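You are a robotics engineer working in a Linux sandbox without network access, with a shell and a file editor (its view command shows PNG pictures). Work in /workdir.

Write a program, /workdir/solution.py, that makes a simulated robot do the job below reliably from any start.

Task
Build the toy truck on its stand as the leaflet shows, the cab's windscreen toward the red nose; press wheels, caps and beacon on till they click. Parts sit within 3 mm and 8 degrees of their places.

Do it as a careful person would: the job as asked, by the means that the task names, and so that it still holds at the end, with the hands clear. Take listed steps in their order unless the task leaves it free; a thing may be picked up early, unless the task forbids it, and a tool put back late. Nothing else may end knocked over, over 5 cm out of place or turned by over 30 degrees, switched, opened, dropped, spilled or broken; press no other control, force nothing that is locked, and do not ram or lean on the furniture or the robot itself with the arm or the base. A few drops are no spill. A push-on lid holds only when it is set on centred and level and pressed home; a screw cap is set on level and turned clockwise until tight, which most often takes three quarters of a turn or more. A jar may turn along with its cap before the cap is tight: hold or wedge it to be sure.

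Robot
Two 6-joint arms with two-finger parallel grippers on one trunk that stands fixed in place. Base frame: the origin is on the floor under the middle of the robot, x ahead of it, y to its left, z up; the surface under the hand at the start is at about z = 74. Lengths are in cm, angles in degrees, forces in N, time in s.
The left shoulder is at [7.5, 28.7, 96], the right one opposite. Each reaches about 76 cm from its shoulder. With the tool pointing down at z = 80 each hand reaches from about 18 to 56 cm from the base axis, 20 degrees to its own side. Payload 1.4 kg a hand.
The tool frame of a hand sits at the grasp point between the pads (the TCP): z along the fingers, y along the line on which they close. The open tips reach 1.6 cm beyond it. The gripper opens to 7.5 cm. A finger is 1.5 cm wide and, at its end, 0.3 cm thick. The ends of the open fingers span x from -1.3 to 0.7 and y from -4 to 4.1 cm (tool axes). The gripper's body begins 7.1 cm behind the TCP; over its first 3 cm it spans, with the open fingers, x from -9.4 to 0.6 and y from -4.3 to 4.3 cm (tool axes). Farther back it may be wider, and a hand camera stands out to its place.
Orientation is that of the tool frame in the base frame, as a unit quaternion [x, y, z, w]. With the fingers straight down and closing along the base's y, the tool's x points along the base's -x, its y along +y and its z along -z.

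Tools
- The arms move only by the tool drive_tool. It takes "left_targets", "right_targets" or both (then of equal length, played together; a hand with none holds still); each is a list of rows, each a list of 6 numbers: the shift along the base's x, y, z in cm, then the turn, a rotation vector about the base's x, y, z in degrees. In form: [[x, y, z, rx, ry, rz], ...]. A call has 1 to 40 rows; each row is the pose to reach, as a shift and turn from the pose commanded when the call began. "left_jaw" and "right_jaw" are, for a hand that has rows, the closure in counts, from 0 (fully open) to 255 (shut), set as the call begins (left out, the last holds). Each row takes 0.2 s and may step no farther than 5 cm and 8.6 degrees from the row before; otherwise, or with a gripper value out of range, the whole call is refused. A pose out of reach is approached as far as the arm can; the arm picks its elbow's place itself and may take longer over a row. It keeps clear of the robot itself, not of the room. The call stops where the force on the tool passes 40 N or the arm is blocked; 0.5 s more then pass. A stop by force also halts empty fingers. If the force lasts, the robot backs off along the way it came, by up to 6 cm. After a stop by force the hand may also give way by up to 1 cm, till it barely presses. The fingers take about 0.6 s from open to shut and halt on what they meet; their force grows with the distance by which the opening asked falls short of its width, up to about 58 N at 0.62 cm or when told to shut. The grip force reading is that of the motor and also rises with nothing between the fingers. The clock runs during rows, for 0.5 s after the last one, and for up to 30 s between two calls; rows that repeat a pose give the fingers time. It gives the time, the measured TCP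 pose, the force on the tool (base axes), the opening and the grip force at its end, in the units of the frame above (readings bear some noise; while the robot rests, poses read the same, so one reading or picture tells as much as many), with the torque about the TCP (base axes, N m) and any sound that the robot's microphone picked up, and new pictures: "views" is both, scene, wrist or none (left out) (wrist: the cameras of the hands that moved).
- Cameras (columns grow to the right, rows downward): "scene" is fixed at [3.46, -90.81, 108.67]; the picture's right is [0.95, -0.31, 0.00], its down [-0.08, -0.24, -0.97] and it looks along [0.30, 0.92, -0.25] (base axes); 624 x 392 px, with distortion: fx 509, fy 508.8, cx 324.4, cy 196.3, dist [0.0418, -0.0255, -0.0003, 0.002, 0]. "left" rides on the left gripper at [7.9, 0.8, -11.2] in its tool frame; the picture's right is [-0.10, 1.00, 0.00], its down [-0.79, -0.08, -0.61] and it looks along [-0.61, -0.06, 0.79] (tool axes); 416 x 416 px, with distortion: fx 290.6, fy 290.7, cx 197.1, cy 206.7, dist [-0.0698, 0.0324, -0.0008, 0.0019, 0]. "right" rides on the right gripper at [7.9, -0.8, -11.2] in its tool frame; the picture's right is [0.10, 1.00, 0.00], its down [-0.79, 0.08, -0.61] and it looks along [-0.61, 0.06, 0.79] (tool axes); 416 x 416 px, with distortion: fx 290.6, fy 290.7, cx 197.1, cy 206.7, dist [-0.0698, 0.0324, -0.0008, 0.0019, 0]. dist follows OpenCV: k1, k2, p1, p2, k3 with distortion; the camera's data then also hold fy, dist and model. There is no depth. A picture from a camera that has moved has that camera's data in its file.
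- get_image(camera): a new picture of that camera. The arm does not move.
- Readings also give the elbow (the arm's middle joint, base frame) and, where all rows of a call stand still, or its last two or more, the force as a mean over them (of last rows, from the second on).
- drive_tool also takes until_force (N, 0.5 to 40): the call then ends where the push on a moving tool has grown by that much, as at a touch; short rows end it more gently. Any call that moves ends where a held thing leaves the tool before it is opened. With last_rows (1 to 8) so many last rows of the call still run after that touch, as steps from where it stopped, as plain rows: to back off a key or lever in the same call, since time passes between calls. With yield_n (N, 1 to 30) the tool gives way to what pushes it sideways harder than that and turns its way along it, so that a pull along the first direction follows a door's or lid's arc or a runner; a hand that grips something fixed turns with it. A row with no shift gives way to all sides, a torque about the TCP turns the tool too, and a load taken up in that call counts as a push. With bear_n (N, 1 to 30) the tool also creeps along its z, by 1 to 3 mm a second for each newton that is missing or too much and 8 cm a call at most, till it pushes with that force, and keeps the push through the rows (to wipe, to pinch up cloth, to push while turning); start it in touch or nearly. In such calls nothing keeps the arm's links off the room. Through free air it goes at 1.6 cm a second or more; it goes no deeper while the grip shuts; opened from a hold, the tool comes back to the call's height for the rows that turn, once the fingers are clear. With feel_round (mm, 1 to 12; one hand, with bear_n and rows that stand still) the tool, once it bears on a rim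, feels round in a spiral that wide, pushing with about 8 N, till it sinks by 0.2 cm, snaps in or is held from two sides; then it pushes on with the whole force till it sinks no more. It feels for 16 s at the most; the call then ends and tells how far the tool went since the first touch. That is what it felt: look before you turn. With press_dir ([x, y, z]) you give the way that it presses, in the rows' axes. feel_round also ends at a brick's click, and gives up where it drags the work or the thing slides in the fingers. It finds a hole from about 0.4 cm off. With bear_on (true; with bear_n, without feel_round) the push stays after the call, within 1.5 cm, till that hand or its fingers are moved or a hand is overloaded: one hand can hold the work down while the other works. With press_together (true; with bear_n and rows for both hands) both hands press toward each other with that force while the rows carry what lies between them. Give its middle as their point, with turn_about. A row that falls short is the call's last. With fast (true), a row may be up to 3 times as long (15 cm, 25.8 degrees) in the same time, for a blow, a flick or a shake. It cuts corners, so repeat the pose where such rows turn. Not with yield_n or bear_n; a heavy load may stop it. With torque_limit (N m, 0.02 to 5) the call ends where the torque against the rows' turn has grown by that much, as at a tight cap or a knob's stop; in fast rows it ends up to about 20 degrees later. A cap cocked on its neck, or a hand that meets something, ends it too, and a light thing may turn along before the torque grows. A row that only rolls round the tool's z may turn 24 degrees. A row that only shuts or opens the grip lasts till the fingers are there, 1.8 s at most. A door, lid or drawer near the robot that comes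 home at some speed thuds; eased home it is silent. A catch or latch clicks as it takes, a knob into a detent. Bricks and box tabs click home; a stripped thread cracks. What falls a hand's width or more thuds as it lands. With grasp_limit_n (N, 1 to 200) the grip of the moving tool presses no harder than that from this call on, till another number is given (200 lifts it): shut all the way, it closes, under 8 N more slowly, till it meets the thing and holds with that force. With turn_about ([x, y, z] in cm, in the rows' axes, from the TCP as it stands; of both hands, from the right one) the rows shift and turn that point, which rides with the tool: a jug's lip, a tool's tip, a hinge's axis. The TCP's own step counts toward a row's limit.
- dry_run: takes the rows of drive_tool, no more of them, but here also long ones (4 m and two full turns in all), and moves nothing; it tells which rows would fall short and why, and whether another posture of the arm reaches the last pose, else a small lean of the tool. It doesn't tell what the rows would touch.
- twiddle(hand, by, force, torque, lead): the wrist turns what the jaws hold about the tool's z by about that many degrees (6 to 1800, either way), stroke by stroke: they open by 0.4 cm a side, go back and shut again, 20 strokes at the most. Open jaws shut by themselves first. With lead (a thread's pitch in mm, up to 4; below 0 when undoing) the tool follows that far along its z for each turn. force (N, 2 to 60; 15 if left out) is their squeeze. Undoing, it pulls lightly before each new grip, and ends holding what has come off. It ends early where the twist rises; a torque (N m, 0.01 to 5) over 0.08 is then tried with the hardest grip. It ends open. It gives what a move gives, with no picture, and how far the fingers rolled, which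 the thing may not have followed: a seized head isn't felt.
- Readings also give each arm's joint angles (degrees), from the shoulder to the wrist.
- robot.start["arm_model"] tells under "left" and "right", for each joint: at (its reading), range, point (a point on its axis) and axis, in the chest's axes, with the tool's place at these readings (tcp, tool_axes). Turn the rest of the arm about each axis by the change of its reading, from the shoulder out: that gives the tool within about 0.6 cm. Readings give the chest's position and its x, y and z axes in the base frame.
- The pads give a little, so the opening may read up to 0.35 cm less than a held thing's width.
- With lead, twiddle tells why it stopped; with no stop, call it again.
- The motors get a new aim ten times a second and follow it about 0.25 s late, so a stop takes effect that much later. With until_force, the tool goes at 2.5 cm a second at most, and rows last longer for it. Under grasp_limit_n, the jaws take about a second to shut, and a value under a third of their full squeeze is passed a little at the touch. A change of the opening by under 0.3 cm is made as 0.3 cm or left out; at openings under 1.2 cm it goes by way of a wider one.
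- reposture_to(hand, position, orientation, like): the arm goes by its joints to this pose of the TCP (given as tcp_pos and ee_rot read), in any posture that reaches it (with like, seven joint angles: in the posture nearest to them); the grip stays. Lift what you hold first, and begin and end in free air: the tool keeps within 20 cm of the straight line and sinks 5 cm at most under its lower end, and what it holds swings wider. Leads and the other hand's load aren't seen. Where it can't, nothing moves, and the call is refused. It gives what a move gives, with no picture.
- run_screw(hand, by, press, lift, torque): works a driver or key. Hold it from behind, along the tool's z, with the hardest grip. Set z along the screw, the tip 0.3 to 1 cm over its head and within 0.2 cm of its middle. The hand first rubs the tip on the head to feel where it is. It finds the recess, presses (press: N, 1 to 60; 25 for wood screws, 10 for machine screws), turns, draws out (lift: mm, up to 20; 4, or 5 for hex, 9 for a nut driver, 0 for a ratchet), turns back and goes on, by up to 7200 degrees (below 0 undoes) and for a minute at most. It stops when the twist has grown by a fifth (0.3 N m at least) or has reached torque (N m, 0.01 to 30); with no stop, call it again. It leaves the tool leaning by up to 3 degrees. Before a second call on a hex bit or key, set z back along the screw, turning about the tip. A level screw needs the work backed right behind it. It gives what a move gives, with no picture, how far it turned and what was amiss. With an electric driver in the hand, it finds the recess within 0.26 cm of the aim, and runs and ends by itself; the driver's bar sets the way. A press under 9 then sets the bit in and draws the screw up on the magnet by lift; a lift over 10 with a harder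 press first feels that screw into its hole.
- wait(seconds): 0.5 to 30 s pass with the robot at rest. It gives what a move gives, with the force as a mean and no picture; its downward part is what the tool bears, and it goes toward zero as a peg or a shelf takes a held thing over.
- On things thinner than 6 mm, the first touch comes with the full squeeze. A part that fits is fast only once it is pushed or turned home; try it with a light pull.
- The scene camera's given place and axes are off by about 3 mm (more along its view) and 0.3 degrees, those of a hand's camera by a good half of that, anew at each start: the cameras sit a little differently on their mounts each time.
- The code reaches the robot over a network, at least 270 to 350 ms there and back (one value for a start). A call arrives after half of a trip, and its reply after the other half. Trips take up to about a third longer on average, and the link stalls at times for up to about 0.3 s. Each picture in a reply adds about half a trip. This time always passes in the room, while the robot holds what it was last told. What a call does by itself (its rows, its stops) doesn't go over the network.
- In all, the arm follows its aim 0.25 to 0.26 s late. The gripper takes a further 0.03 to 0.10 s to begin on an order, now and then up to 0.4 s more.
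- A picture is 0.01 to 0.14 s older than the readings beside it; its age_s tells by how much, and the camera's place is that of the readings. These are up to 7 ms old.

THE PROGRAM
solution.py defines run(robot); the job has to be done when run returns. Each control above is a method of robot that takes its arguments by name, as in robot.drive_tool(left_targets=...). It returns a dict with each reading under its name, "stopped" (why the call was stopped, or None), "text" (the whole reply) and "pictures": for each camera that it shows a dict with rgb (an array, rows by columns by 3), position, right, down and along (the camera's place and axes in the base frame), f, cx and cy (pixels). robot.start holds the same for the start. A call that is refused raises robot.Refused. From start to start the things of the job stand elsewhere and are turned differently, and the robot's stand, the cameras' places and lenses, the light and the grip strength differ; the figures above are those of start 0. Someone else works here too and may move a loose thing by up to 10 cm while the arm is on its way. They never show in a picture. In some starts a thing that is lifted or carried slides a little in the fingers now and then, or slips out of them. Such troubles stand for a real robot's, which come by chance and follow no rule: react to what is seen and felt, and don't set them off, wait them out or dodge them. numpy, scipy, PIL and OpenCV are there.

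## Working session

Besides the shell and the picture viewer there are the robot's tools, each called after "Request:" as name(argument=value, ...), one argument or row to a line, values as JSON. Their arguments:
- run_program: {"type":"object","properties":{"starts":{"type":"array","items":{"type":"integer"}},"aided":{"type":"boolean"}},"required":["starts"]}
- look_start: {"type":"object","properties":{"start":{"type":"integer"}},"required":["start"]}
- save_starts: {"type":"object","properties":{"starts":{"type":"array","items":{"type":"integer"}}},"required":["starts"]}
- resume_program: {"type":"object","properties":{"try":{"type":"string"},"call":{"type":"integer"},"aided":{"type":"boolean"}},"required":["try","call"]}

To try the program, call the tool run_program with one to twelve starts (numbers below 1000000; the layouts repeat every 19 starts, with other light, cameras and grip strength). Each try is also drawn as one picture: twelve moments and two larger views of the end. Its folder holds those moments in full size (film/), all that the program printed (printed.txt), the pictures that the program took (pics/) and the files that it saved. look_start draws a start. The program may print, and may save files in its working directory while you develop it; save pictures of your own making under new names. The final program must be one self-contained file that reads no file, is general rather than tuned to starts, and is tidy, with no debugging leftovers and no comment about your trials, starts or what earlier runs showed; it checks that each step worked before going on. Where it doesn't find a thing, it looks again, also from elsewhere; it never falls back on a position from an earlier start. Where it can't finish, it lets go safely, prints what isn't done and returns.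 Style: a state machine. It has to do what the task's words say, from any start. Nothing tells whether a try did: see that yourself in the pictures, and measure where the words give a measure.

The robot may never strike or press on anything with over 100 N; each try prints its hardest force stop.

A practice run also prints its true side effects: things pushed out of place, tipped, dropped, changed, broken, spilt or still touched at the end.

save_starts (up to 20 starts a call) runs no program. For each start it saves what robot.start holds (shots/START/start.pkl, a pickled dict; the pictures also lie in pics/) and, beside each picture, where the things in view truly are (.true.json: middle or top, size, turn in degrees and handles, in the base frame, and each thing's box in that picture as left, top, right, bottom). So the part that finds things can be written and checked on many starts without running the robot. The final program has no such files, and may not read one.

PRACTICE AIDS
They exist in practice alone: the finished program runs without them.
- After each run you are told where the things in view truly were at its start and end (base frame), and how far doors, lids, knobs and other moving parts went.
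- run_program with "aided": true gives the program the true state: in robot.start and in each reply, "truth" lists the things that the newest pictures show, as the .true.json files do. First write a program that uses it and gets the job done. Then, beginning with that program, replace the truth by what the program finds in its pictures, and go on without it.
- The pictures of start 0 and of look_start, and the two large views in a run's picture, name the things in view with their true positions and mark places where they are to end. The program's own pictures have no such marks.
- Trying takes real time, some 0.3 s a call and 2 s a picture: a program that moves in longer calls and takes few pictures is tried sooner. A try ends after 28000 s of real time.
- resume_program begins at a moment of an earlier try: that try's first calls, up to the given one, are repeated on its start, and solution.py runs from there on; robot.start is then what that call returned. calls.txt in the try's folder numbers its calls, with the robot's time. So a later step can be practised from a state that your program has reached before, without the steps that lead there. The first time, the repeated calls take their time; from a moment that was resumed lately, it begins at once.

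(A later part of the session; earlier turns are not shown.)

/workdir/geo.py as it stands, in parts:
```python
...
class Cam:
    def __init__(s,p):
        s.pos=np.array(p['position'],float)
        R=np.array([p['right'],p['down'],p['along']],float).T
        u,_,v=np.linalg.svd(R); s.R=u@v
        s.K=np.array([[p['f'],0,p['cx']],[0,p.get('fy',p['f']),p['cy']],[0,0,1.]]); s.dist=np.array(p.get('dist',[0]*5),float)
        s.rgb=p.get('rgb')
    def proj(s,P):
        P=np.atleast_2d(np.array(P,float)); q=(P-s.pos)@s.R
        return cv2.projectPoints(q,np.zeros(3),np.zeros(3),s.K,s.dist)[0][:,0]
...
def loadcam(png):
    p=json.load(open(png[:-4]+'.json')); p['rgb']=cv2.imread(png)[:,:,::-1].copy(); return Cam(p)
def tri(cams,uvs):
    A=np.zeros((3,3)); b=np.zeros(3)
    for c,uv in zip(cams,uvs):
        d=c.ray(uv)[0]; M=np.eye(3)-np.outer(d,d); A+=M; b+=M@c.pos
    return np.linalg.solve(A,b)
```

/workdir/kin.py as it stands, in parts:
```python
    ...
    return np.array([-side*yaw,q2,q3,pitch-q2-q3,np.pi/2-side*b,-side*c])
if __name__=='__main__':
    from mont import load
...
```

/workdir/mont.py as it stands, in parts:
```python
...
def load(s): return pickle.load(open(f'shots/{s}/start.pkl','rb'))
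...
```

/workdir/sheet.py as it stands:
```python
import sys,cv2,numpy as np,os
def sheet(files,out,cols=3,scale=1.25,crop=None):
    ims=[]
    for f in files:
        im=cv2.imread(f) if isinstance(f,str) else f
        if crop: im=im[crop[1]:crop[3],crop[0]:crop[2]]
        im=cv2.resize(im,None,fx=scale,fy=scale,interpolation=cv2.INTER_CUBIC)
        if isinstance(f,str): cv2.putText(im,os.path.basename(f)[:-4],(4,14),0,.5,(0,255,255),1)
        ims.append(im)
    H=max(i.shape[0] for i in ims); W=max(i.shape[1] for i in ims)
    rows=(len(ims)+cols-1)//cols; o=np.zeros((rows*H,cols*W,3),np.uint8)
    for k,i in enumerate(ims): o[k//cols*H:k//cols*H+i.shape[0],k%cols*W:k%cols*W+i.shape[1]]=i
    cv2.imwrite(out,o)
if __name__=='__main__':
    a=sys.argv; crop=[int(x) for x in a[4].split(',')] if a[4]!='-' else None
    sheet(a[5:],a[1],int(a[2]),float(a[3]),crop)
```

View /workdir/v/a.png

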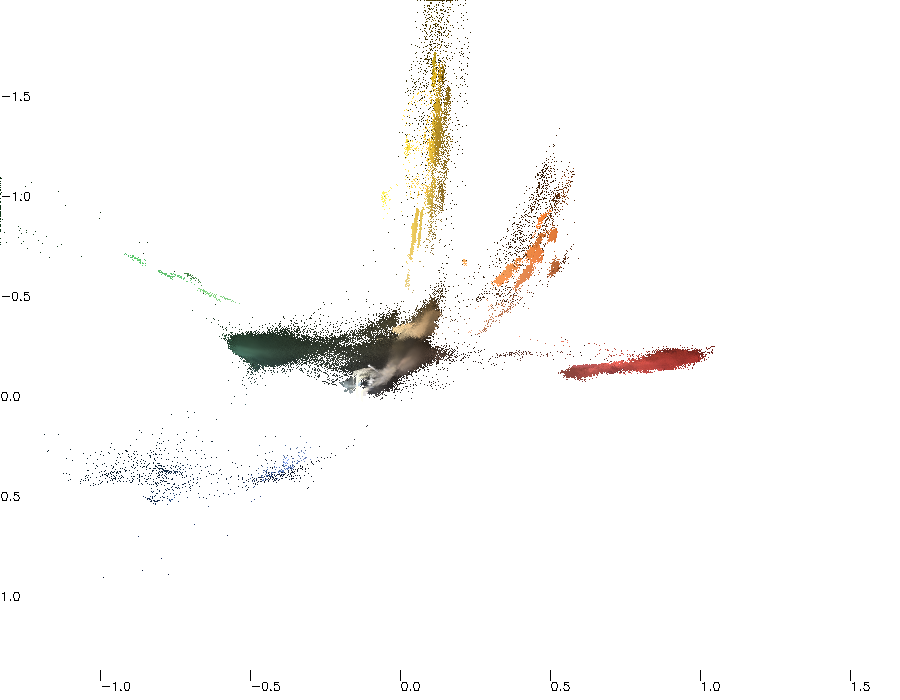

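```bash
cd /workdir; mkdir -p src; cat > src/a_geom.py <<'E'
"""Builds the toy truck on its stand, step by step as the leaflet shows.

Lengths are in cm, angles in radians unless a name says degrees, and poses are 4 x 4 matrices.
"""
import cv2
import numpy as np
from scipy.optimize import least_squares
from scipy.spatial import ConvexHull
from scipy.spatial.transform import Rotation

# ---------------------------------------------------------------- geometry

DEG = np.pi / 180
EX, EY, EZ = np.eye(3)


def unit(v):
    v = np.asarray(v, float)
    return v / (np.linalg.norm(v, axis=-1, keepdims=True) + 1e-12)


def turn(axis, angle=1.0):
    """Rotation matrix of the rotation vector axis * angle."""
    return cv2.Rodrigues(np.asarray(axis, float) * angle)[0]


def rotvec(matrix):
    return Rotation.from_matrix(matrix).as_rotvec()


def pose(position=(0, 0, 0), rotation=None):
    result = np.eye(4)
    result[:3, 3] = position
    if rotation is not None:
        result[:3, :3] = rotation
    return result


def flat_pose(x, y, z, yaw):
    return pose((x, y, z), turn(EZ, yaw))


def yaw_of(frame):
    return np.arctan2(frame[1, 0], frame[0, 0])


def inverse(frame):
    return pose(-frame[:3, :3].T @ frame[:3, 3], frame[:3, :3].T)


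def apply(frame, points):
    return np.asarray(points, float) @ frame[:3, :3].T + frame[:3, 3]


def shifted(frame, offset):
    return pose(frame[:3, 3] + offset, frame[:3, :3])


def twisted(frame, twist):
    """The frame shifted by twist[:3] and turned about its origin by twist[3:], in base axes."""
    return pose(frame[:3, 3] + twist[:3], turn(twist[3:]) @ frame[:3, :3])


def twist_between(start, end):
    return np.r_[end[:3, 3] - start[:3, 3], rotvec(end[:3, :3] @ start[:3, :3].T)]


def about(point, rotation):
    """The motion that turns space about a point."""
    return pose(point - rotation @ point, rotation)


def swing(source, target):
    """The least rotation that takes one direction into another."""
    axis = np.cross(source, target)
    angle = np.arctan2(np.linalg.norm(axis), np.dot(source, target))
    if np.linalg.norm(axis) < 1e-9:
        axis = np.cross(source, np.eye(3)[np.argmin(np.abs(source))])
    return turn(unit(axis), angle)


def axes_from(y_axis, z_axis):
    """Rotation with the given y axis and a z axis as near as may be to the given one."""
    y_axis = unit(y_axis)
    x_axis = unit(np.cross(y_axis, z_axis))
    return np.column_stack([x_axis, y_axis, np.cross(x_axis, y_axis)])


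def angle_between(a, b):
    return np.arccos(np.clip(np.dot(unit(a), unit(b)), -1, 1))


def spread(shift, rotation, axes=None):
    """Covariance of a twist from its deviations (cm, degrees) along the given axes."""
    deviations = np.r_[np.broadcast_to(shift, 3), np.broadcast_to(rotation, 3) * DEG]
    basis = np.kron(np.eye(2), np.eye(3) if axes is None else axes)
    return basis @ np.diag(deviations ** 2) @ basis.T


def ramp(value, zero, one):
    return np.clip((value - zero) / (one - zero), 0, 1)

E
cat > src/b_shapes.py <<'E'

# ---------------------------------------------------------------- shapes

class Solid:
    """A convex prism: an outline in x and y that runs from low to high in z."""

    def __init__(self, outline, low, high, colour, top=None, smooth=False, frame=None, taper=1.0):
        outline = np.asarray(outline, float)
        middle = outline.mean(axis=0)
        count = len(outline)
        frame = np.eye(4) if frame is None else frame
        lower = np.c_[outline, np.full(count, low)]
        upper = np.c_[middle + (outline - middle) * taper, np.full(count, high)]
        self.corners = apply(frame, np.r_[lower, upper])
        lower, upper = self.corners[:count], self.corners[count:]
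        sides = unit(np.cross(np.roll(lower, -1, axis=0) - lower, upper - lower))
        normals = np.r_[sides, [-frame[:3, 2], frame[:3, 2]]]
        anchors = np.r_[lower, [lower[0], upper[0]]]
        self.planes = np.c_[normals, -(normals * anchors).sum(axis=1)]
        self.colours = [colour] * (count + 1) + [top or colour]
        self.edges = []
        for i in range(count):
            j = (i + 1) % count
            self.edges += [(lower[i], lower[j], i, count, True), (upper[j], upper[i], i, count + 1, True),
                           (lower[j], upper[j], i, j, not smooth)]


def rectangle(x_low, x_high, y_low, y_high):
    (x0, x1), (y0, y1) = sorted((x_low, x_high)), sorted((y_low, y_high))
    return np.array([[x0, y0], [x1, y0], [x1, y1], [x0, y1]], float)


def circle(radius, x=0.0, y=0.0, count=24):
    angles = (np.arange(count) + 0.5) * 2 * np.pi / count
    reach = radius * (1 + (np.pi / count) ** 2 / 3)
    return np.c_[x + reach * np.cos(angles), y + reach * np.sin(angles)]


def box(x_low, x_high, y_low, y_high, z_low, z_high, colour, **options):
    return Solid(rectangle(x_low, x_high, y_low, y_high), z_low, z_high, colour, **options)


def cylinder(radius, low, high, colour, x=0.0, y=0.0, count=24, **options):
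    return Solid(circle(radius, x, y, count), low, high, colour, smooth=True, **options)


def fence(x_low, x_high, y_low, y_high, wall, height, colour):
    """Four low walls whose outer faces form the given rectangle."""
    (x0, x1), (y0, y1) = sorted((x_low, x_high)), sorted((y_low, y_high))
    return [box(x0, x1, y0, y0 + wall, 0, height, colour), box(x0, x1, y1 - wall, y1, 0, height, colour),
            box(x0, x0 + wall, y0, y1, 0, height, colour), box(x1 - wall, x1, y0, y1, 0, height, colour)]


def patch(outline, height, colour, ground, frame=None):
    """A flat mark of one colour on a face of another."""
    frame = np.eye(4) if frame is None else frame
    return apply(frame, np.c_[outline, np.full(len(outline), height)]), frame[:3, 2], colour, ground


class Shape:
    """A rigid thing of solids and marks, with points along the edges that a camera can find.

    Each point has a tangent and, for the faces to its left and right, a normal and a colour.
    Solids given as plain take up room and hide things, but their edges are not sought.
    """

    def __init__(self, solids, marks=(), plain=(), step=0.2, creases=True):
        self.solids = list(solids) + list(plain)
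        self.corners = np.concatenate([solid.corners for solid in self.solids])
        self.planes = np.concatenate([solid.planes for solid in self.solids])
        self.first_plane = np.cumsum([0] + [len(solid.planes) for solid in self.solids[:-1]])
        self.middle = (self.corners.min(axis=0) + self.corners.max(axis=0)) / 2
        self.radius = np.linalg.norm(self.corners - self.middle, axis=1).max()
        lines = [(a, b, solid.planes[left, :3], solid.planes[right, :3], solid.colours[left],
                  solid.colours[right], sharp and (creases or solid.colours[left] != solid.colours[right]))
                 for solid in solids for a, b, left, right, sharp in solid.edges]
        for outline, normal, colour, ground in marks:
            lines += [(a, b, normal, normal, colour, ground, True)
                      for a, b in zip(outline, np.roll(outline, -1, axis=0))]
        rows = []
        for a, b, left, right, left_colour, right_colour, sharp in lines:
            length = np.linalg.norm(b - a)
            count = max(1, int(round(length / step)))
            for share in (np.arange(count) + 0.5) / count:
                rows.append([*(a + share * (b - a)), *((b - a) / length), *left, *right,
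                             COLOURS.index(left_colour), COLOURS.index(right_colour), sharp,
                             length / count / step])
        rows = np.array(rows, float).reshape(-1, 16)
        self.points, self.tangents, self.left, self.right = (rows[:, i:i + 3] for i in (0, 3, 6, 9))
        self.colours = rows[:, 12:14].astype(int)
        self.sharp = rows[:, 14] > 0
        self.weights = np.minimum(rows[:, 15], 1)

    def hides(self, eye, points, grow=0.0, short=0.06):
        """Which of the points (own frame) lie in or behind this shape, seen from the eye."""
        start = self.planes[:, :3] @ eye + self.planes[:, 3] - grow
        rays = points - eye
        rate = rays @ self.planes[:, :3].T
        crossing = -start / np.where(np.abs(rate) < 1e-9, 1e-9, rate)
        entry = np.maximum.reduceat(np.where(rate < 0, crossing, 0), self.first_plane, axis=1)
        leave = np.minimum.reduceat(np.where(rate >= 0, crossing, 9), self.first_plane, axis=1)
        limit = 1 - short / np.linalg.norm(rays, axis=1)
        return (entry < np.minimum(leave, limit[:, None])).any(axis=1)

    def distance(self, points):
        """A lower bound of each point's distance from the shape, negative inside it."""
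        heights = points @ self.planes[:, :3].T + self.planes[:, 3]
        return np.maximum.reduceat(heights, self.first_plane, axis=1).min(axis=1)


COLOURS = ['any', 'mat', 'wood', 'red', 'orange', 'yellow', 'blue', 'green', 'white', 'grey', 'black']

E
cat > src/d_vision.py <<'E'

# ---------------------------------------------------------------- vision

MAT_CHROMA = np.array([-0.42, -0.17])
MARGIN = 10


def chroma(rgb):
    """Log ratios of red and blue to green."""
    logs = np.log(rgb + 4)
    return logs[..., 0] - logs[..., 1], logs[..., 2] - logs[..., 1]


def colour_shares(rgb):
    """For balanced colours, how far each pixel belongs to each of COLOURS (0 to 1)."""
    a, b = chroma(rgb)
    light = rgb.mean(axis=-1)
    lit = ramp(rgb.max(axis=-1), 22, 40)
    neutral = ramp(np.hypot(a - 0.01, b), 0.2, 0.1)
    shares = {
        'any': np.ones_like(a),
        'mat': ramp(a, -0.12, -0.26) * ramp(b, -0.42, -0.32) * ramp(b, 0.12, 0.0),
        'wood': ramp(a, -0.16, -0.02) * ramp(a, 0.42, 0.3) * ramp(b, -0.14, -0.22) * ramp(b, -0.7, -0.55) * lit,
        'red': ramp(a, 0.3, 0.5) * ramp(b + 0.15 * a, -0.36, -0.2) * lit,
        'orange': ramp(a, 0.24, 0.38) * ramp(b + 0.15 * a, -0.2, -0.36) * lit,
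        'yellow': ramp(b, -0.45, -0.65) * ramp(a, -0.2, -0.05) * ramp(a, 0.42, 0.3) * lit,
        'blue': ramp(b, 0.1, 0.28) * ramp(a, -0.03, -0.16),
        'green': ramp(b, -0.27, -0.4) * ramp(a, -0.25, -0.42) * lit,
        'white': neutral * ramp(light, 45, 80),
        'grey': ramp(np.hypot(a + 0.05, b), 0.26, 0.14) * ramp(light, 25, 45),
        'black': ramp(np.hypot(a, b), 0.34, 0.18) * ramp(light, 105, 70),
    }
    return np.stack([shares[name] for name in COLOURS], axis=-1).astype(np.float32)


class Lens:
    """Takes distortion and colour cast out of one camera's pictures."""

    def __init__(self, picture):
        height, width = picture['rgb'].shape[:2]
        self.f = picture['f']
        self.centre = np.array([picture['cx'], picture['cy']]) + MARGIN
        given = np.array([[self.f, 0, picture['cx']], [0, picture.get('fy', self.f), picture['cy']], [0, 0, 1]])
        ideal = np.array([[self.f, 0, self.centre[0]], [0, self.f, self.centre[1]], [0, 0, 1]])
        self.size = (width + 2 * MARGIN, height + 2 * MARGIN)
        self.maps = cv2.initUndistortRectifyMap(given, np.array(picture.get('dist', np.zeros(5)), float), None,
                                                ideal, self.size, cv2.CV_32FC1)
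        self.inside = ((self.maps[0] > 3) & (self.maps[0] < width - 4)
                       & (self.maps[1] > 3) & (self.maps[1] < height - 4))
        self.casts = []

    def develop(self, picture):
        rgb = cv2.remap(picture['rgb'].astype(np.float32), *self.maps, cv2.INTER_CUBIC,
                        borderMode=cv2.BORDER_REPLICATE).clip(0, 255)
        coarse = cv2.resize(rgb, None, fx=0.25, fy=0.25, interpolation=cv2.INTER_AREA)
        a, b = chroma(coarse)
        on_mat = (a < -0.22) & (coarse[..., 1] > 50) & (np.abs(b + 0.17) < 0.22)
        if on_mat.mean() > 0.04:
            self.casts.append([np.median(a[on_mat]), np.median(b[on_mat])])
        cast = np.median(self.casts[-15:], axis=0) - MAT_CHROMA if self.casts else np.zeros(2)
        return rgb * np.exp(-np.array([cast[0], 0, cast[1]], np.float32))


class View:
    """A picture, the pose of its camera, and the things known to block its sight."""

    def __init__(self, lens, picture, camera, blinds=()):
        self.lens, self.camera = lens, camera
        self.rgb = lens.develop(picture)
        self.smooth = cv2.GaussianBlur(self.rgb, (0, 0), 0.6)
        self.shares = colour_shares(self.smooth)
        self.blinds = list(blinds)

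    def share(self, colour):
        return self.shares[..., COLOURS.index(colour)]

    def project(self, points):
        local = apply(inverse(self.camera), points)
        return self.lens.centre + self.lens.f * local[..., :2] / np.maximum(local[..., 2:], 0.5)

    def rays(self, pixels):
        flat = (np.asarray(pixels, float) - self.lens.centre) / self.lens.f
        return unit(np.concatenate([flat, np.ones_like(flat[..., :1])], axis=-1)) @ self.camera[:3, :3].T

    def on_level(self, pixels, height):
        rays, eye = self.rays(pixels), self.camera[:3, 3]
        return eye + rays * (height - eye[2]) / np.minimum(rays[..., 2:], -1e-3)

    def sees(self, points, others=()):
        """Which points lie in the picture with nothing known in front of them."""
        pixels = np.round(self.project(points)).astype(int)
        seen = ((pixels >= 0) & (pixels < self.lens.size)).all(axis=1)
        seen &= (points - self.camera[:3, 3]) @ self.camera[:3, 2] > 1
        seen[seen] = self.lens.inside[pixels[seen, 1], pixels[seen, 0]]
        eye = self.camera[:3, 3]
        blinds = [(shape, self.camera @ mount) for shape, mount in self.blinds]
        for shape, frame in blinds + list(others):
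            rays, to_middle = unit(points - eye), apply(frame, shape.middle) - eye
            near = seen & (np.linalg.norm(np.cross(rays, to_middle), axis=1) < shape.radius + 0.2)
            if near.any():
                back = inverse(frame)
                seen[near] = ~shape.hides(apply(back, eye), apply(back, points[near]), grow=0.05, short=0.2)
        return seen


def sample(image, pixels):
    return cv2.remap(image, pixels[..., 0].astype(np.float32), pixels[..., 1].astype(np.float32),
                     cv2.INTER_LINEAR, borderMode=cv2.BORDER_REPLICATE)


class Edges:
    """The edge points of a shape that a view should show, and what it shows across each of them."""

    STEP = 0.5

    def __init__(self, view, shape, frame, reach, others=()):
        self.view = view
        eye = apply(inverse(frame), view.camera[:3, 3])
        sight = eye - shape.points
        left, right = (sight * shape.left).sum(axis=1) > 0, (sight * shape.right).sum(axis=1) > 0
        index = np.flatnonzero((left != right) | (left & shape.sharp))
        index = index[view.sees(apply(frame, shape.points[index]), others)]
        if len(index):
            index = index[~shape.hides(eye, shape.points[index], grow=-0.01)]
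        self.points, self.weights = shape.points[index], shape.weights[index]
        if not len(index):
            return
        self.pixels = view.project(apply(frame, self.points))
        along = view.project(apply(frame, self.points + 0.01 * shape.tangents[index])) - self.pixels
        along = unit(along)
        rightward = np.c_[-along[:, 1], along[:, 0]]
        left, right = left[index], right[index]
        self.normals = np.where(left[:, None], rightward, -rightward)
        inner = np.where(left, shape.colours[index, 0], shape.colours[index, 1])
        outer = np.where(left & right, shape.colours[index, 1], -1)
        self.outline = outer < 0
        self.scan(along, inner, outer, reach)

    def scan(self, along, inner, outer, reach):
        """Finds the colour steps across each point and rates how well they suit its faces."""
        pad = 5
        steps = np.arange(-int(reach / self.STEP) - pad, int(reach / self.STEP) + pad + 1) * self.STEP
        line = self.pixels[:, None] + steps[None, :, None] * self.normals[:, None]
        rgb = sum(sample(self.view.rgb, line + k * along[:, None]) for k in (-1, 0, 1)) / 3
        change = rgb[:, 4:] + rgb[:, 3:-1] - rgb[:, 1:-3] - rgb[:, :-4]
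        level = cv2.blur(rgb.mean(axis=2), (13, 1))[:, 2:-2] + 25
        grey = change.mean(axis=2)
        strength = np.sqrt(0.5 * grey ** 2 + 1.5 * ((change - grey[..., None]) ** 2).sum(axis=2))
        before, here, after = (strength[:, pad - 2 + k:strength.shape[1] - pad + 2 + k] for k in (-1, 0, 1))
        bend = np.minimum(before - 2 * here + after, -1e-6)
        self.offsets = steps[pad:-pad] + self.STEP * np.clip(0.5 * (before - after) / bend, -0.5, 0.5)
        contrast = here / level[:, pad - 2:level.shape[1] - pad + 2]
        shares = np.concatenate([sample(self.view.shares[..., k:k + 4], line).reshape(*line.shape[:2], -1)
                                 for k in range(0, len(COLOURS), 4)], axis=2)
        rows = np.arange(len(inner))
        own, other = shares[rows, :, inner], shares[rows, :, np.maximum(outer, 0)]
        count = here.shape[1]
        within = np.maximum(own[:, :count], own[:, 2:count + 2])
        beyond = np.where((outer < 0)[:, None], 1 - 0.85 * np.minimum(own[:, -count:], own[:, -count - 2:-2]),
                          np.maximum(other[:, -count:], other[:, -count - 2:-2]))
        beyond = np.where((inner == 0)[:, None], 1, beyond)
        self.ratings = ((here >= before) & (here > after)) * ramp(contrast, 0.05, 0.3) * within * beyond

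    def match(self, frame, width):
        """Per point: how far the best step lies from it (px), its rating, and the gain of a twist."""
        world = apply(frame, self.points)
        moved = ((self.view.project(world) - self.pixels) * self.normals).sum(axis=1)
        gaps = self.offsets - moved[:, None]
        ratings = self.ratings / (1 + (gaps / width) ** 2) ** 2
        best = np.arange(len(gaps)), ratings.argmax(axis=1)
        local = apply(inverse(self.view.camera), world)
        depth = local[:, 2:]
        slope = np.c_[self.normals, -(self.normals * local[:, :2]).sum(axis=1, keepdims=True) / depth]
        slope = (self.view.lens.f * slope / depth) @ self.view.camera[:3, :3].T
        return gaps[best], ratings[best], np.c_[slope, np.cross(world - frame[:3, 3], slope)]


class Fit:
    """The pose of a shape that best suits the edges in some views and a prior guess.

    quality is the share of the expected edge that was found, and support its amount.
    """

    NOISE = 1.0

    def __init__(self, shape, guess, covariance, views, others=(), widths=(6, 3, 1.5, 0.8), start=None):
        self.frame = guess if start is None else start
        prior = np.linalg.inv(covariance)
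        self.information = np.zeros((6, 6))
        self.quality = self.support = 0.0
        for width in widths:
            scans = [Edges(view, shape, self.frame, 2 * width + 1.5, others) for view in views]
            self.scans = [scan for scan in scans if len(scan.points)]
            if not self.scans:
                break
            for _ in range(4):
                gaps, ratings, gains = (np.concatenate(part) for part in
                                        zip(*(scan.match(self.frame, width) for scan in self.scans)))
                shares = np.concatenate([scan.weights for scan in self.scans])
                weights = shares * ratings / (self.NOISE ** 2 + 0.25 * width ** 2)
                self.information = gains.T @ (gains * weights[:, None])
                pull = gains.T @ (weights * gaps) + prior @ twist_between(self.frame, guess)
                self.frame = twisted(self.frame, np.linalg.solve(self.information + prior, pull))
            self.support = (shares * ratings).sum()
            self.quality = self.support / shares.sum()
        self.covariance = np.linalg.inv(self.information + prior)

E
cat > dev.py <<'E'
import json,pickle,glob,os,sys
SRC=sorted(glob.glob('/workdir/src/*.py'))
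for _f in SRC: exec(compile(open(_f).read(),_f,'exec'))
np.set_printoptions(precision=3,suppress=True,linewidth=200)
def loadpic(png):
    p=json.load(open(png[:-4]+'.json')); p['rgb']=cv2.imread(png)[:,:,::-1].copy(); return p
def campose(p):
    R=np.array([p['right'],p['down'],p['along']],float).T; u,_,v=np.linalg.svd(R); return pose(p['position'],u@v)
_L={}
def loadview(png,blinds=()):
    p=loadpic(png); key=(os.path.dirname(png),png.split('_')[-1])
    if key not in _L: _L[key]=Lens(p)
    v=View(_L[key],p,campose(p),blinds); v.name=os.path.basename(png); v.given=campose(p); return v
def draw(view,items,scale=2,crop=None,others=(),text=None):
    im=cv2.resize(view.rgb.clip(0,255).astype(np.uint8)[:,:,::-1],None,fx=scale,fy=scale,interpolation=cv2.INTER_CUBIC)
    for shape,frame in items:
        e=Edges(view,shape,frame,3,others)
        if not len(e.points): continue
        g,r,_=e.match(frame,0.8)
        for p,rr in zip(e.pixels,r):
            q=tuple(np.round(((p+.5)*scale-.5)*16).astype(int)); cv2.circle(im,q,12,(255,255,0) if rr>.3 else (255,0,255),-1,cv2.LINE_AA,4)
    if crop is not None: im=im[max(0,int(crop[1]*scale)):int(crop[3]*scale),max(0,int(crop[0]*scale)):int(crop[2]*scale)].copy()
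    cv2.putText(im,text or getattr(view,'name',''),(4,14),0,.5,(0,255,255),1)
    return im
from sheet import sheet
E
cat > t1.py <<'E'
from dev import *
import geo
p='runs/004_start0/pics/'
# rough bundle adjustment from hand-picked points
obs={'034_left':{'rn':(1089,120),'rf':(1333,97),'pbn':(1152,143),'pbf':(1272,130),'ptn':(1142,175),'ptf':(1279,166),'c1':(1097,179),'c2':(1172,172),'c3':(1191,349),'c4':(1140,354),'d1':(1335,158),'d2':(1257,162),'d3':(1267,341),'d4':(1331,338),'red1':(1223,487),'red2':(1266,484),'red3':(1268,505),'red4':(1226,508),'sb1':(1350,311),'sb2':(1347,378),'e1':(1167,78),'e2':(1244,70),'e0':(1140,80),'e3':(1277,67)},
'030_left':{'rn':(560,87),'pbn':(524,155),'ptn':(543,233),'pbf':(516,254),'ptf':(530,329),'c1':(501,107),'c2':(498,183),'c3':(276,204),'c4':(254,131),'d2':(492,254),'d1':(493,306),'d3':(299,269),'d4':(309,320),'fpb':(68,296),'fpt':(42,368),'red1':(46,234),'red2':(73,278),'rf':(535,290),'sn1':(281,90),'sn2':(166,102),'sn3':(174,128),'sn4':(283,116),'e1':(578,172),'e2':(564,236)},
'036_left':{'rn':(224,550),'pbn':(303,572),'pbf':(437,557),'ptn':(299,664),'ptf':(448,652),'c1':(242,618),'c2':(326,610),'c3':(354,758),'c4':(299,766),'d1':(509,594),'d2':(422,601),'d3':(428,750),'d4':(492,746),'fpb':(442,866),'fpt':(445,913),'red1':(384,853),'red2':(423,850),'sb1':(513,719),'sb2':(505,771)}}
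off={'034_left':(832,0),'030_left':(0,0),'036_left':(0,520)}
cams={k:geo.loadcam(p+k+'.png') for k in obs}
names=sorted({n for o in obs.values() for n in o if sum(n in oo for oo in obs.values())>1})
uv={k:{n:(np.array(v)-off[k]+.5)/2-.5 for n,v in o.items()} for k,o in obs.items()}
X0=np.array([geo.tri([cams[k] for k in obs if n in obs[k]],[uv[k][n] for k in obs if n in obs[k]]) for n in names])
base={k:(c.pos.copy(),c.R.copy()) for k,c in cams.items()}
def f(x):
    X=x[18:].reshape(-1,3); r=[]
    for i,k in enumerate(obs):
        t=x[6*i:6*i+6]; c=cams[k]; c.pos=base[k][0]+t[:3]; c.R=turn(t[3:])@base[k][1]; r+=[t[:3]/.5,t[3:]/.05]
        for n in obs[k]:
            if n in names: r.append(c.proj(X[names.index(n)])[0]-uv[k][n])
    return np.concatenate(r)
s=least_squares(f,np.r_[np.zeros(18),X0.ravel()]); X=dict(zip(names,s.x[18:].reshape(-1,3))); print(s.x[:18].reshape(3,6),np.abs(s.fun).max())
y=unit(X['rf']-X['rn']); z=unit(np.cross(X['red1']-X['rn'],y)); R=axes_from(y,z); o=(X['rf']+X['rn'])/2
print(o,R)
for n in names: print(n,(X[n]-o)@R)
E
python3 t1.py
```

```text
[[-0.145 -0.003 -0.33  -0.009 -0.009  0.002]
 [-0.021 -0.077  0.127  0.004  0.006  0.005]
 [ 0.166  0.081  0.203  0.003 -0.007 -0.005]] 2.3456140662894995
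[43.249  5.852 77.156] [[-0.003  0.999 -0.032]
 [-1.    -0.003  0.003]
 [ 0.003  0.032  0.999]]
c1 [ 1.683 -3.81   0.604]
c2 [ 1.696 -1.359  0.556]
c3 [ 8.499 -1.511  0.461]
c4 [ 8.625 -3.751  0.333]
d1 [1.673 3.876 0.624]
d2 [1.71  1.421 0.519]
d3 [8.494 1.418 0.246]
d4 [8.638 3.95  0.198]
e1 [-0.928 -1.153  0.033]
e2 [-0.884  1.233  0.075]
fpb [17.505  1.742  0.118]
fpt [17.56   1.915  3.222]
pbf [0.817 1.926 0.027]
pbn [ 0.856 -1.896  0.026]
ptf [0.952 1.979 3.577]
ptn [ 0.905 -1.793  3.563]
red1 [16.633 -1.095  0.   ]
red2 [16.879  0.978 -0.189]
rf [-0.     3.849  0.   ]
rn [-0.    -3.849  0.   ]
sb1 [ 7.752  4.715 -0.345]
sb2 [11.033  4.724 -0.47 ]
```

```bash
cd /workdir; cat > t2.py <<'E'
from dev import *
P0=dict(cx=43.3,cy=-3.5,cz=77.3,cyaw=0.,L=9.3,W=3.9,th=.4,px=8.4,py=1.9,pr=.21,ph=3.5,pt=3.3,x0=.65,x1=7.6,y0=1.4,y1=3.9,wall=.2,fh=.45,rx=7.65,r1=1.1,r2=2.65,
 sx=1.65,sy0=3.95,sy1=4.75,sz=0.1,ex0=9.35,ex1=10.2,ey=1.2,ez=0.05,by=2.0,bz=-.4,
 dt=.45,hx=8.4,hy=1.9,hr=.3,ox0=2.2,ox1=7.0,oy=2.7,oh=.5,ow=.25,bx0=-6.4,bx1=-1.1,bty=1.7,bh=.5,bw=.25,dW=2.8,dyaw=0.,mx0=24.2,mx1=54.3,my0=-37.7,my1=29.6)
def chassis(p):
    class q: pass
    q.__dict__; p=type('o',(),p)
    S=[box(-p.L,p.L,-p.W,p.W,-p.th,0,'wood')]; M=[]
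    for sx in (1,-1):
        for sy in (1,-1):
            S+=fence(sx*p.x0,sx*p.x1,sy*p.y0,sy*p.y1,p.wall,p.fh,'wood')
            S+=[cylinder(p.pr,0,p.ph,'wood',sx*p.px,sy*p.py,count=12)]
        S+=[box(-p.sx,p.sx,sx*p.sy0,sx*p.sy1,75.1-p.cz,p.sz,'wood'),box(sx*p.ex0,sx*p.ex1,-p.ey,p.ey,p.bz,p.ez,'wood')]
        M+=[patch(rectangle(p.rx,p.L,sx*p.r2,sx*p.W),0,'red','any')]
    S+=[box(-p.ex1,p.ex1,-p.by,p.by,75.1-p.cz,p.bz,'wood')]
    M+=[patch(rectangle(p.rx,p.L,-p.r1,p.r1),0,'red','any')]
    return Shape(S,M), flat_pose(p.cx,p.cy,p.cz,(-90+p.cyaw*10)*DEG)
def deck(p):
    p=type('o',(),p)
    S=[box(-9.3,9.3,-p.dW,p.dW,-p.dt,0,'white')]+fence(p.ox0,p.ox1,-p.oy,p.oy,p.ow,p.oh,'orange')+fence(p.bx0,p.bx1,-p.bty,p.bty,p.bw,p.bh,'wood')
    M=[patch(circle(p.hr,sx*p.hx,sy*p.hy,12),0,'any','white') for sx in (1,-1) for sy in (1,-1)]
    return Shape(S,M), flat_pose(29,-3.5,76.1+p.dt,(-91+p.dyaw*10)*DEG)
def mat(p):
    p=type('o',(),p)
    return Shape([],[patch(rectangle(p.mx0,p.mx1,p.my0,p.my1),0,'mat','any')],plain=[box(p.mx0,p.mx1,p.my0,p.my1,-1.1,-.02,'wood')],step=1.0),pose((0,0,75.1))
fing=[Solid(np.array([[.6,1.6],[-.6,1.6],[-9.4,-5.2],[-9.4,-7.1],[.6,-7.1]]),0,1,'black')]
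def finger_blind(v,side):
    # crude mask: hull solids of the two open fingers, in camera frame
    out=[]
    for s in (1,-1):
        fr=pose((0,0,0),np.array([[0,0,1.],[1,0,0],[0,1,0]]))
        o=np.array([[s*3.6,1.9],[s*4.2,1.9],[s*6.6,-5.2],[s*6.6,-8],[s*3.6,-8]]); o=o[ConvexHull(o).vertices]
        out.append(Solid(o,-1,.9,'black',frame=fr))
        o=np.array([[s*3.6,-1.],[s*5,-1],[s*6.6,-5.2],[s*6.6,-8],[s*3.6,-8]]); o=o[ConvexHull(o).vertices]
        out.append(Solid(o,-9,.9,'black',frame=fr))
    out.append(box(-10,1,-6,6,-9,-5,'black'))
    R=np.array([[-.1*side,1,0],[-.79,-.08*side,-.61],[-.61,-.06*side,.79]]).T;u,_,vv=np.linalg.svd(R)
    return [(Shape([],plain=out),inverse(pose((7.9,.78*side,-11.3),u@vv)))]
if __name__=='__main__':
    d='runs/004_start0/pics/'
    files=sorted(glob.glob(d+'0[0-4]*_[lr]*.png'))[:37]; files=[f for f in files if int(os.path.basename(f)[:3])<=44]
    views=[loadview(f,finger_blind(None,1 if 'left' in f else -1)) for f in files]
    p=dict(P0); C,TC=chassis(p); D,TD=deck(p)
    class Both(Shape):
        def __init__(s,items):
            sol=[];s.solids=[]
            for k in ('points','tangents','left','right'):
                setattr(s,k,np.concatenate([apply(T,getattr(sh,k)) if k=='points' else getattr(sh,k)@T[:3,:3].T for sh,T in items]))
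            for k in ('colours','sharp','weights'): setattr(s,k,np.concatenate([getattr(sh,k) for sh,T in items]))
            s.planes=np.concatenate([sh.planes@inverse(T) for sh,T in items]); o=np.cumsum([0]+[len(sh.planes) for sh,T in items]); s.first_plane=np.concatenate([sh.first_plane+k for (sh,T),k in zip(items,o)])
    def world(p): return Both([chassis(p),deck(p),mat(p)])
    W=world(p)
    for v in views:
        # pivot the prior at the camera
        c=v.camera[:3,3]; Ws=Both([(W,pose(-c))])
        f=Fit(Ws,pose(c),spread(.5,3),[v],widths=(14,10,6,4,3,1.5,1)); v.camera=inverse(f.frame@pose(-c))@v.camera
    keys=list(p)
    for it in range(10):
        W=world(p); dW=[]
        for k in keys:
            q=dict(p); q[k]+=1e-5; W2=world(q)
            if len(W2.points)!=len(W.points): q[k]-=2e-5; W2=world(q); dW.append(-(W2.points-W.points)/1e-5)
            else: dW.append((W2.points-W.points)/1e-5)
        dW=np.stack(dW,-1); n=len(keys); A=np.eye(n+6*len(views))*1.; A[:n,:n]*=100; b=np.zeros(len(A)); width=[3,2,2,1.5,1.5,1,1,.8,.8,.8][it]; Q=[]
        from scipy.spatial import cKDTree; tr=cKDTree(W.points)
        for i,v in enumerate(views):
            e=Edges(v,W,np.eye(4),2*width+1.5); g,r,J=e.match(np.eye(4),width); idx=tr.query(e.points)[1]
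            Jp=np.einsum('ni,nik->nk',J[:,:3],dW[idx]); J[:,3:]=np.cross(e.points-v.camera[:3,3],J[:,:3])
            F=np.c_[Jp,-J]; ii=np.r_[np.arange(n),n+6*i+np.arange(6)]; w=r*e.weights
            A[np.ix_(ii,ii)]+=F.T@(F*w[:,None]); b[ii]+=F.T@(w*g); Q.append(r.mean())
        x=np.linalg.solve(A,b)
        for k,dx in zip(keys,x): p[k]+=dx
        for i,v in enumerate(views): v.camera=twisted(v.camera,x[n+6*i:n+6*i+6])
    print({k:round(float(x),3) for k,x in p.items()})
    for v,q in zip(views,Q):
        t=twist_between(v.given,v.camera); print(v.name,'%.2f'%q,t[:3],t[3:]/DEG)
    pickle.dump((p,{v.name:v.camera for v in views}),open('ba.pkl','wb'))
    vv={v.name[:3]:v for v in views}
    sheet([draw(vv[k],[(world(p),np.eye(4))],2,(0,0,436,290)) for k in ('030','034','013','041')],'v/a.png',2,1)
E
time python3 t2.py
```

```text
{'cx': 42.979, 'cy': -3.491, 'cz': 77.042, 'cyaw': 0.002, 'L': 9.305, 'W': 3.906, 'th': 0.375, 'px': 8.395, 'py': 1.901, 'pr': 0.243, 'ph': 3.48, 'pt': 3.3, 'x0': 0.687, 'x1': 7.602, 'y0': 1.377, 'y1': 3.919, 'wall': 0.218, 'fh': 0.615, 'rx': 7.698, 'r1': 1.08, 'r2': 2.717, 'sx': 1.604, 'sy0': 4.005, 'sy1': 4.769, 'sz': 0.0, 'ex0': 9.38, 'ex1': 10.187, 'ey': 1.202, 'ez': 0.019, 'by': 2.148, 'bz': -0.405, 'dt': 0.366, 'hx': 8.384, 'hy': 1.895, 'hr': 0.269, 'ox0': 2.306, 'ox1': 6.874, 'oy': 2.577, 'oh': 0.505, 'ow': 0.221, 'bx0': -6.19, 'bx1': -1.015, 'bty': 1.573, 'bh': 0.47, 'bw': 0.257, 'dW': 2.797, 'dyaw': 0.006, 'mx0': 23.523, 'mx1': 53.389, 'my0': -37.302, 'my1': 30.345}
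000_left.png 0.35 [-0.285 -0.158  0.148] [-1.026  0.12   0.832]
000_right.png 0.35 [-1.075  0.115 -1.027] [ 3.217 -3.999  1.939]
002_right.png 0.08 [-0.832 -0.399  1.581] [ 4.01  -0.154  1.221]
004_right.png 0.36 [-1.034 -0.045 -0.995] [ 3.003 -3.769  1.743]
005_right.png 0.21 [-0.958 -1.196 -0.586] [ 3.133 -2.63   2.377]
006_right.png 0.36 [-0.792  0.237 -0.615] [ 2.508 -3.395  2.071]
008_right.png 0.17 [-0.956 -0.735 -0.141] [ 1.98  -2.189  1.643]
009_right.png 0.34 [-0.704  0.488 -0.841] [ 4.264 -4.403  1.96 ]
010_right.png 0.36 [-0.742  0.456 -0.868] [ 3.378 -3.083  2.043]
012_right.png 0.38 [-0.256  0.449 -0.228] [ 2.497 -5.092  1.897]
013_right.png 0.33 [-0.028  0.175  0.171] [ 1.34  -6.293  1.335]
014_right.png 0.35 [-0.851  0.663 -0.284] [ 3.616 -2.831  2.014]
016_right.png 0.34 [-0.545  0.404 -0.598] [ 2.608 -3.932  2.404]
017_right.png 0.31 [-1.289  0.145 -0.58 ] [ 3.195 -3.531  2.06 ]
019_right.png 0.36 [-1.435  0.274 -0.09 ] [ 3.072 -3.723  2.201]
020_right.png 0.34 [-1.025  0.033 -0.925] [ 2.617 -4.739  2.05 ]
022_right.png 0.35 [-1.151  0.386 -0.785] [ 3.879 -2.687  2.023]
023_right.png 0.45 [-1.189  0.244 -0.934] [ 4.01  -3.192  1.687]
024_right.png 0.40 [-0.804  0.559 -1.139] [ 4.308 -1.679  1.764]
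026_right.png 0.14 [ 1.976  0.972 -1.409] [4.979 5.728 1.077]
030_left.png 0.38 [-0.337  0.234 -0.096] [-1.078  0.095  0.199]
032_left.png 0.39 [-0.292  0.267 -0.306] [-0.874  0.273  0.227]
033_left.png 0.35 [-0.277  0.293 -0.249] [-0.681  0.61  -0.021]
034_left.png 0.36 [-0.213  0.25  -0.438] [-1.316  0.272  0.733]
036_left.png 0.39 [-0.116  0.436 -0.221] [-1.278  0.142  0.451]
037_left.png 0.36 [-0.153  0.421  0.028] [-1.279 -0.255  0.534]
038_left.png 0.38 [-0.245  0.387 -0.2  ] [-1.074  0.069  0.083]
040_left.png 0.37 [-0.25   0.391 -0.042] [-0.998 -0.286  0.309]
041_left.png 0.46 [-0.024  0.223 -0.139] [-1.225  0.075  0.829]
042_left.png 0.42 [-0.064  0.276 -0.61 ] [-1.096  0.823  0.868]
044_left.png 0.39 [-0.119  0.295 -0.225] [-1.096  0.254  0.163]
real	0m44.937s
user	1m2.356s
sys	0m0.742s
```

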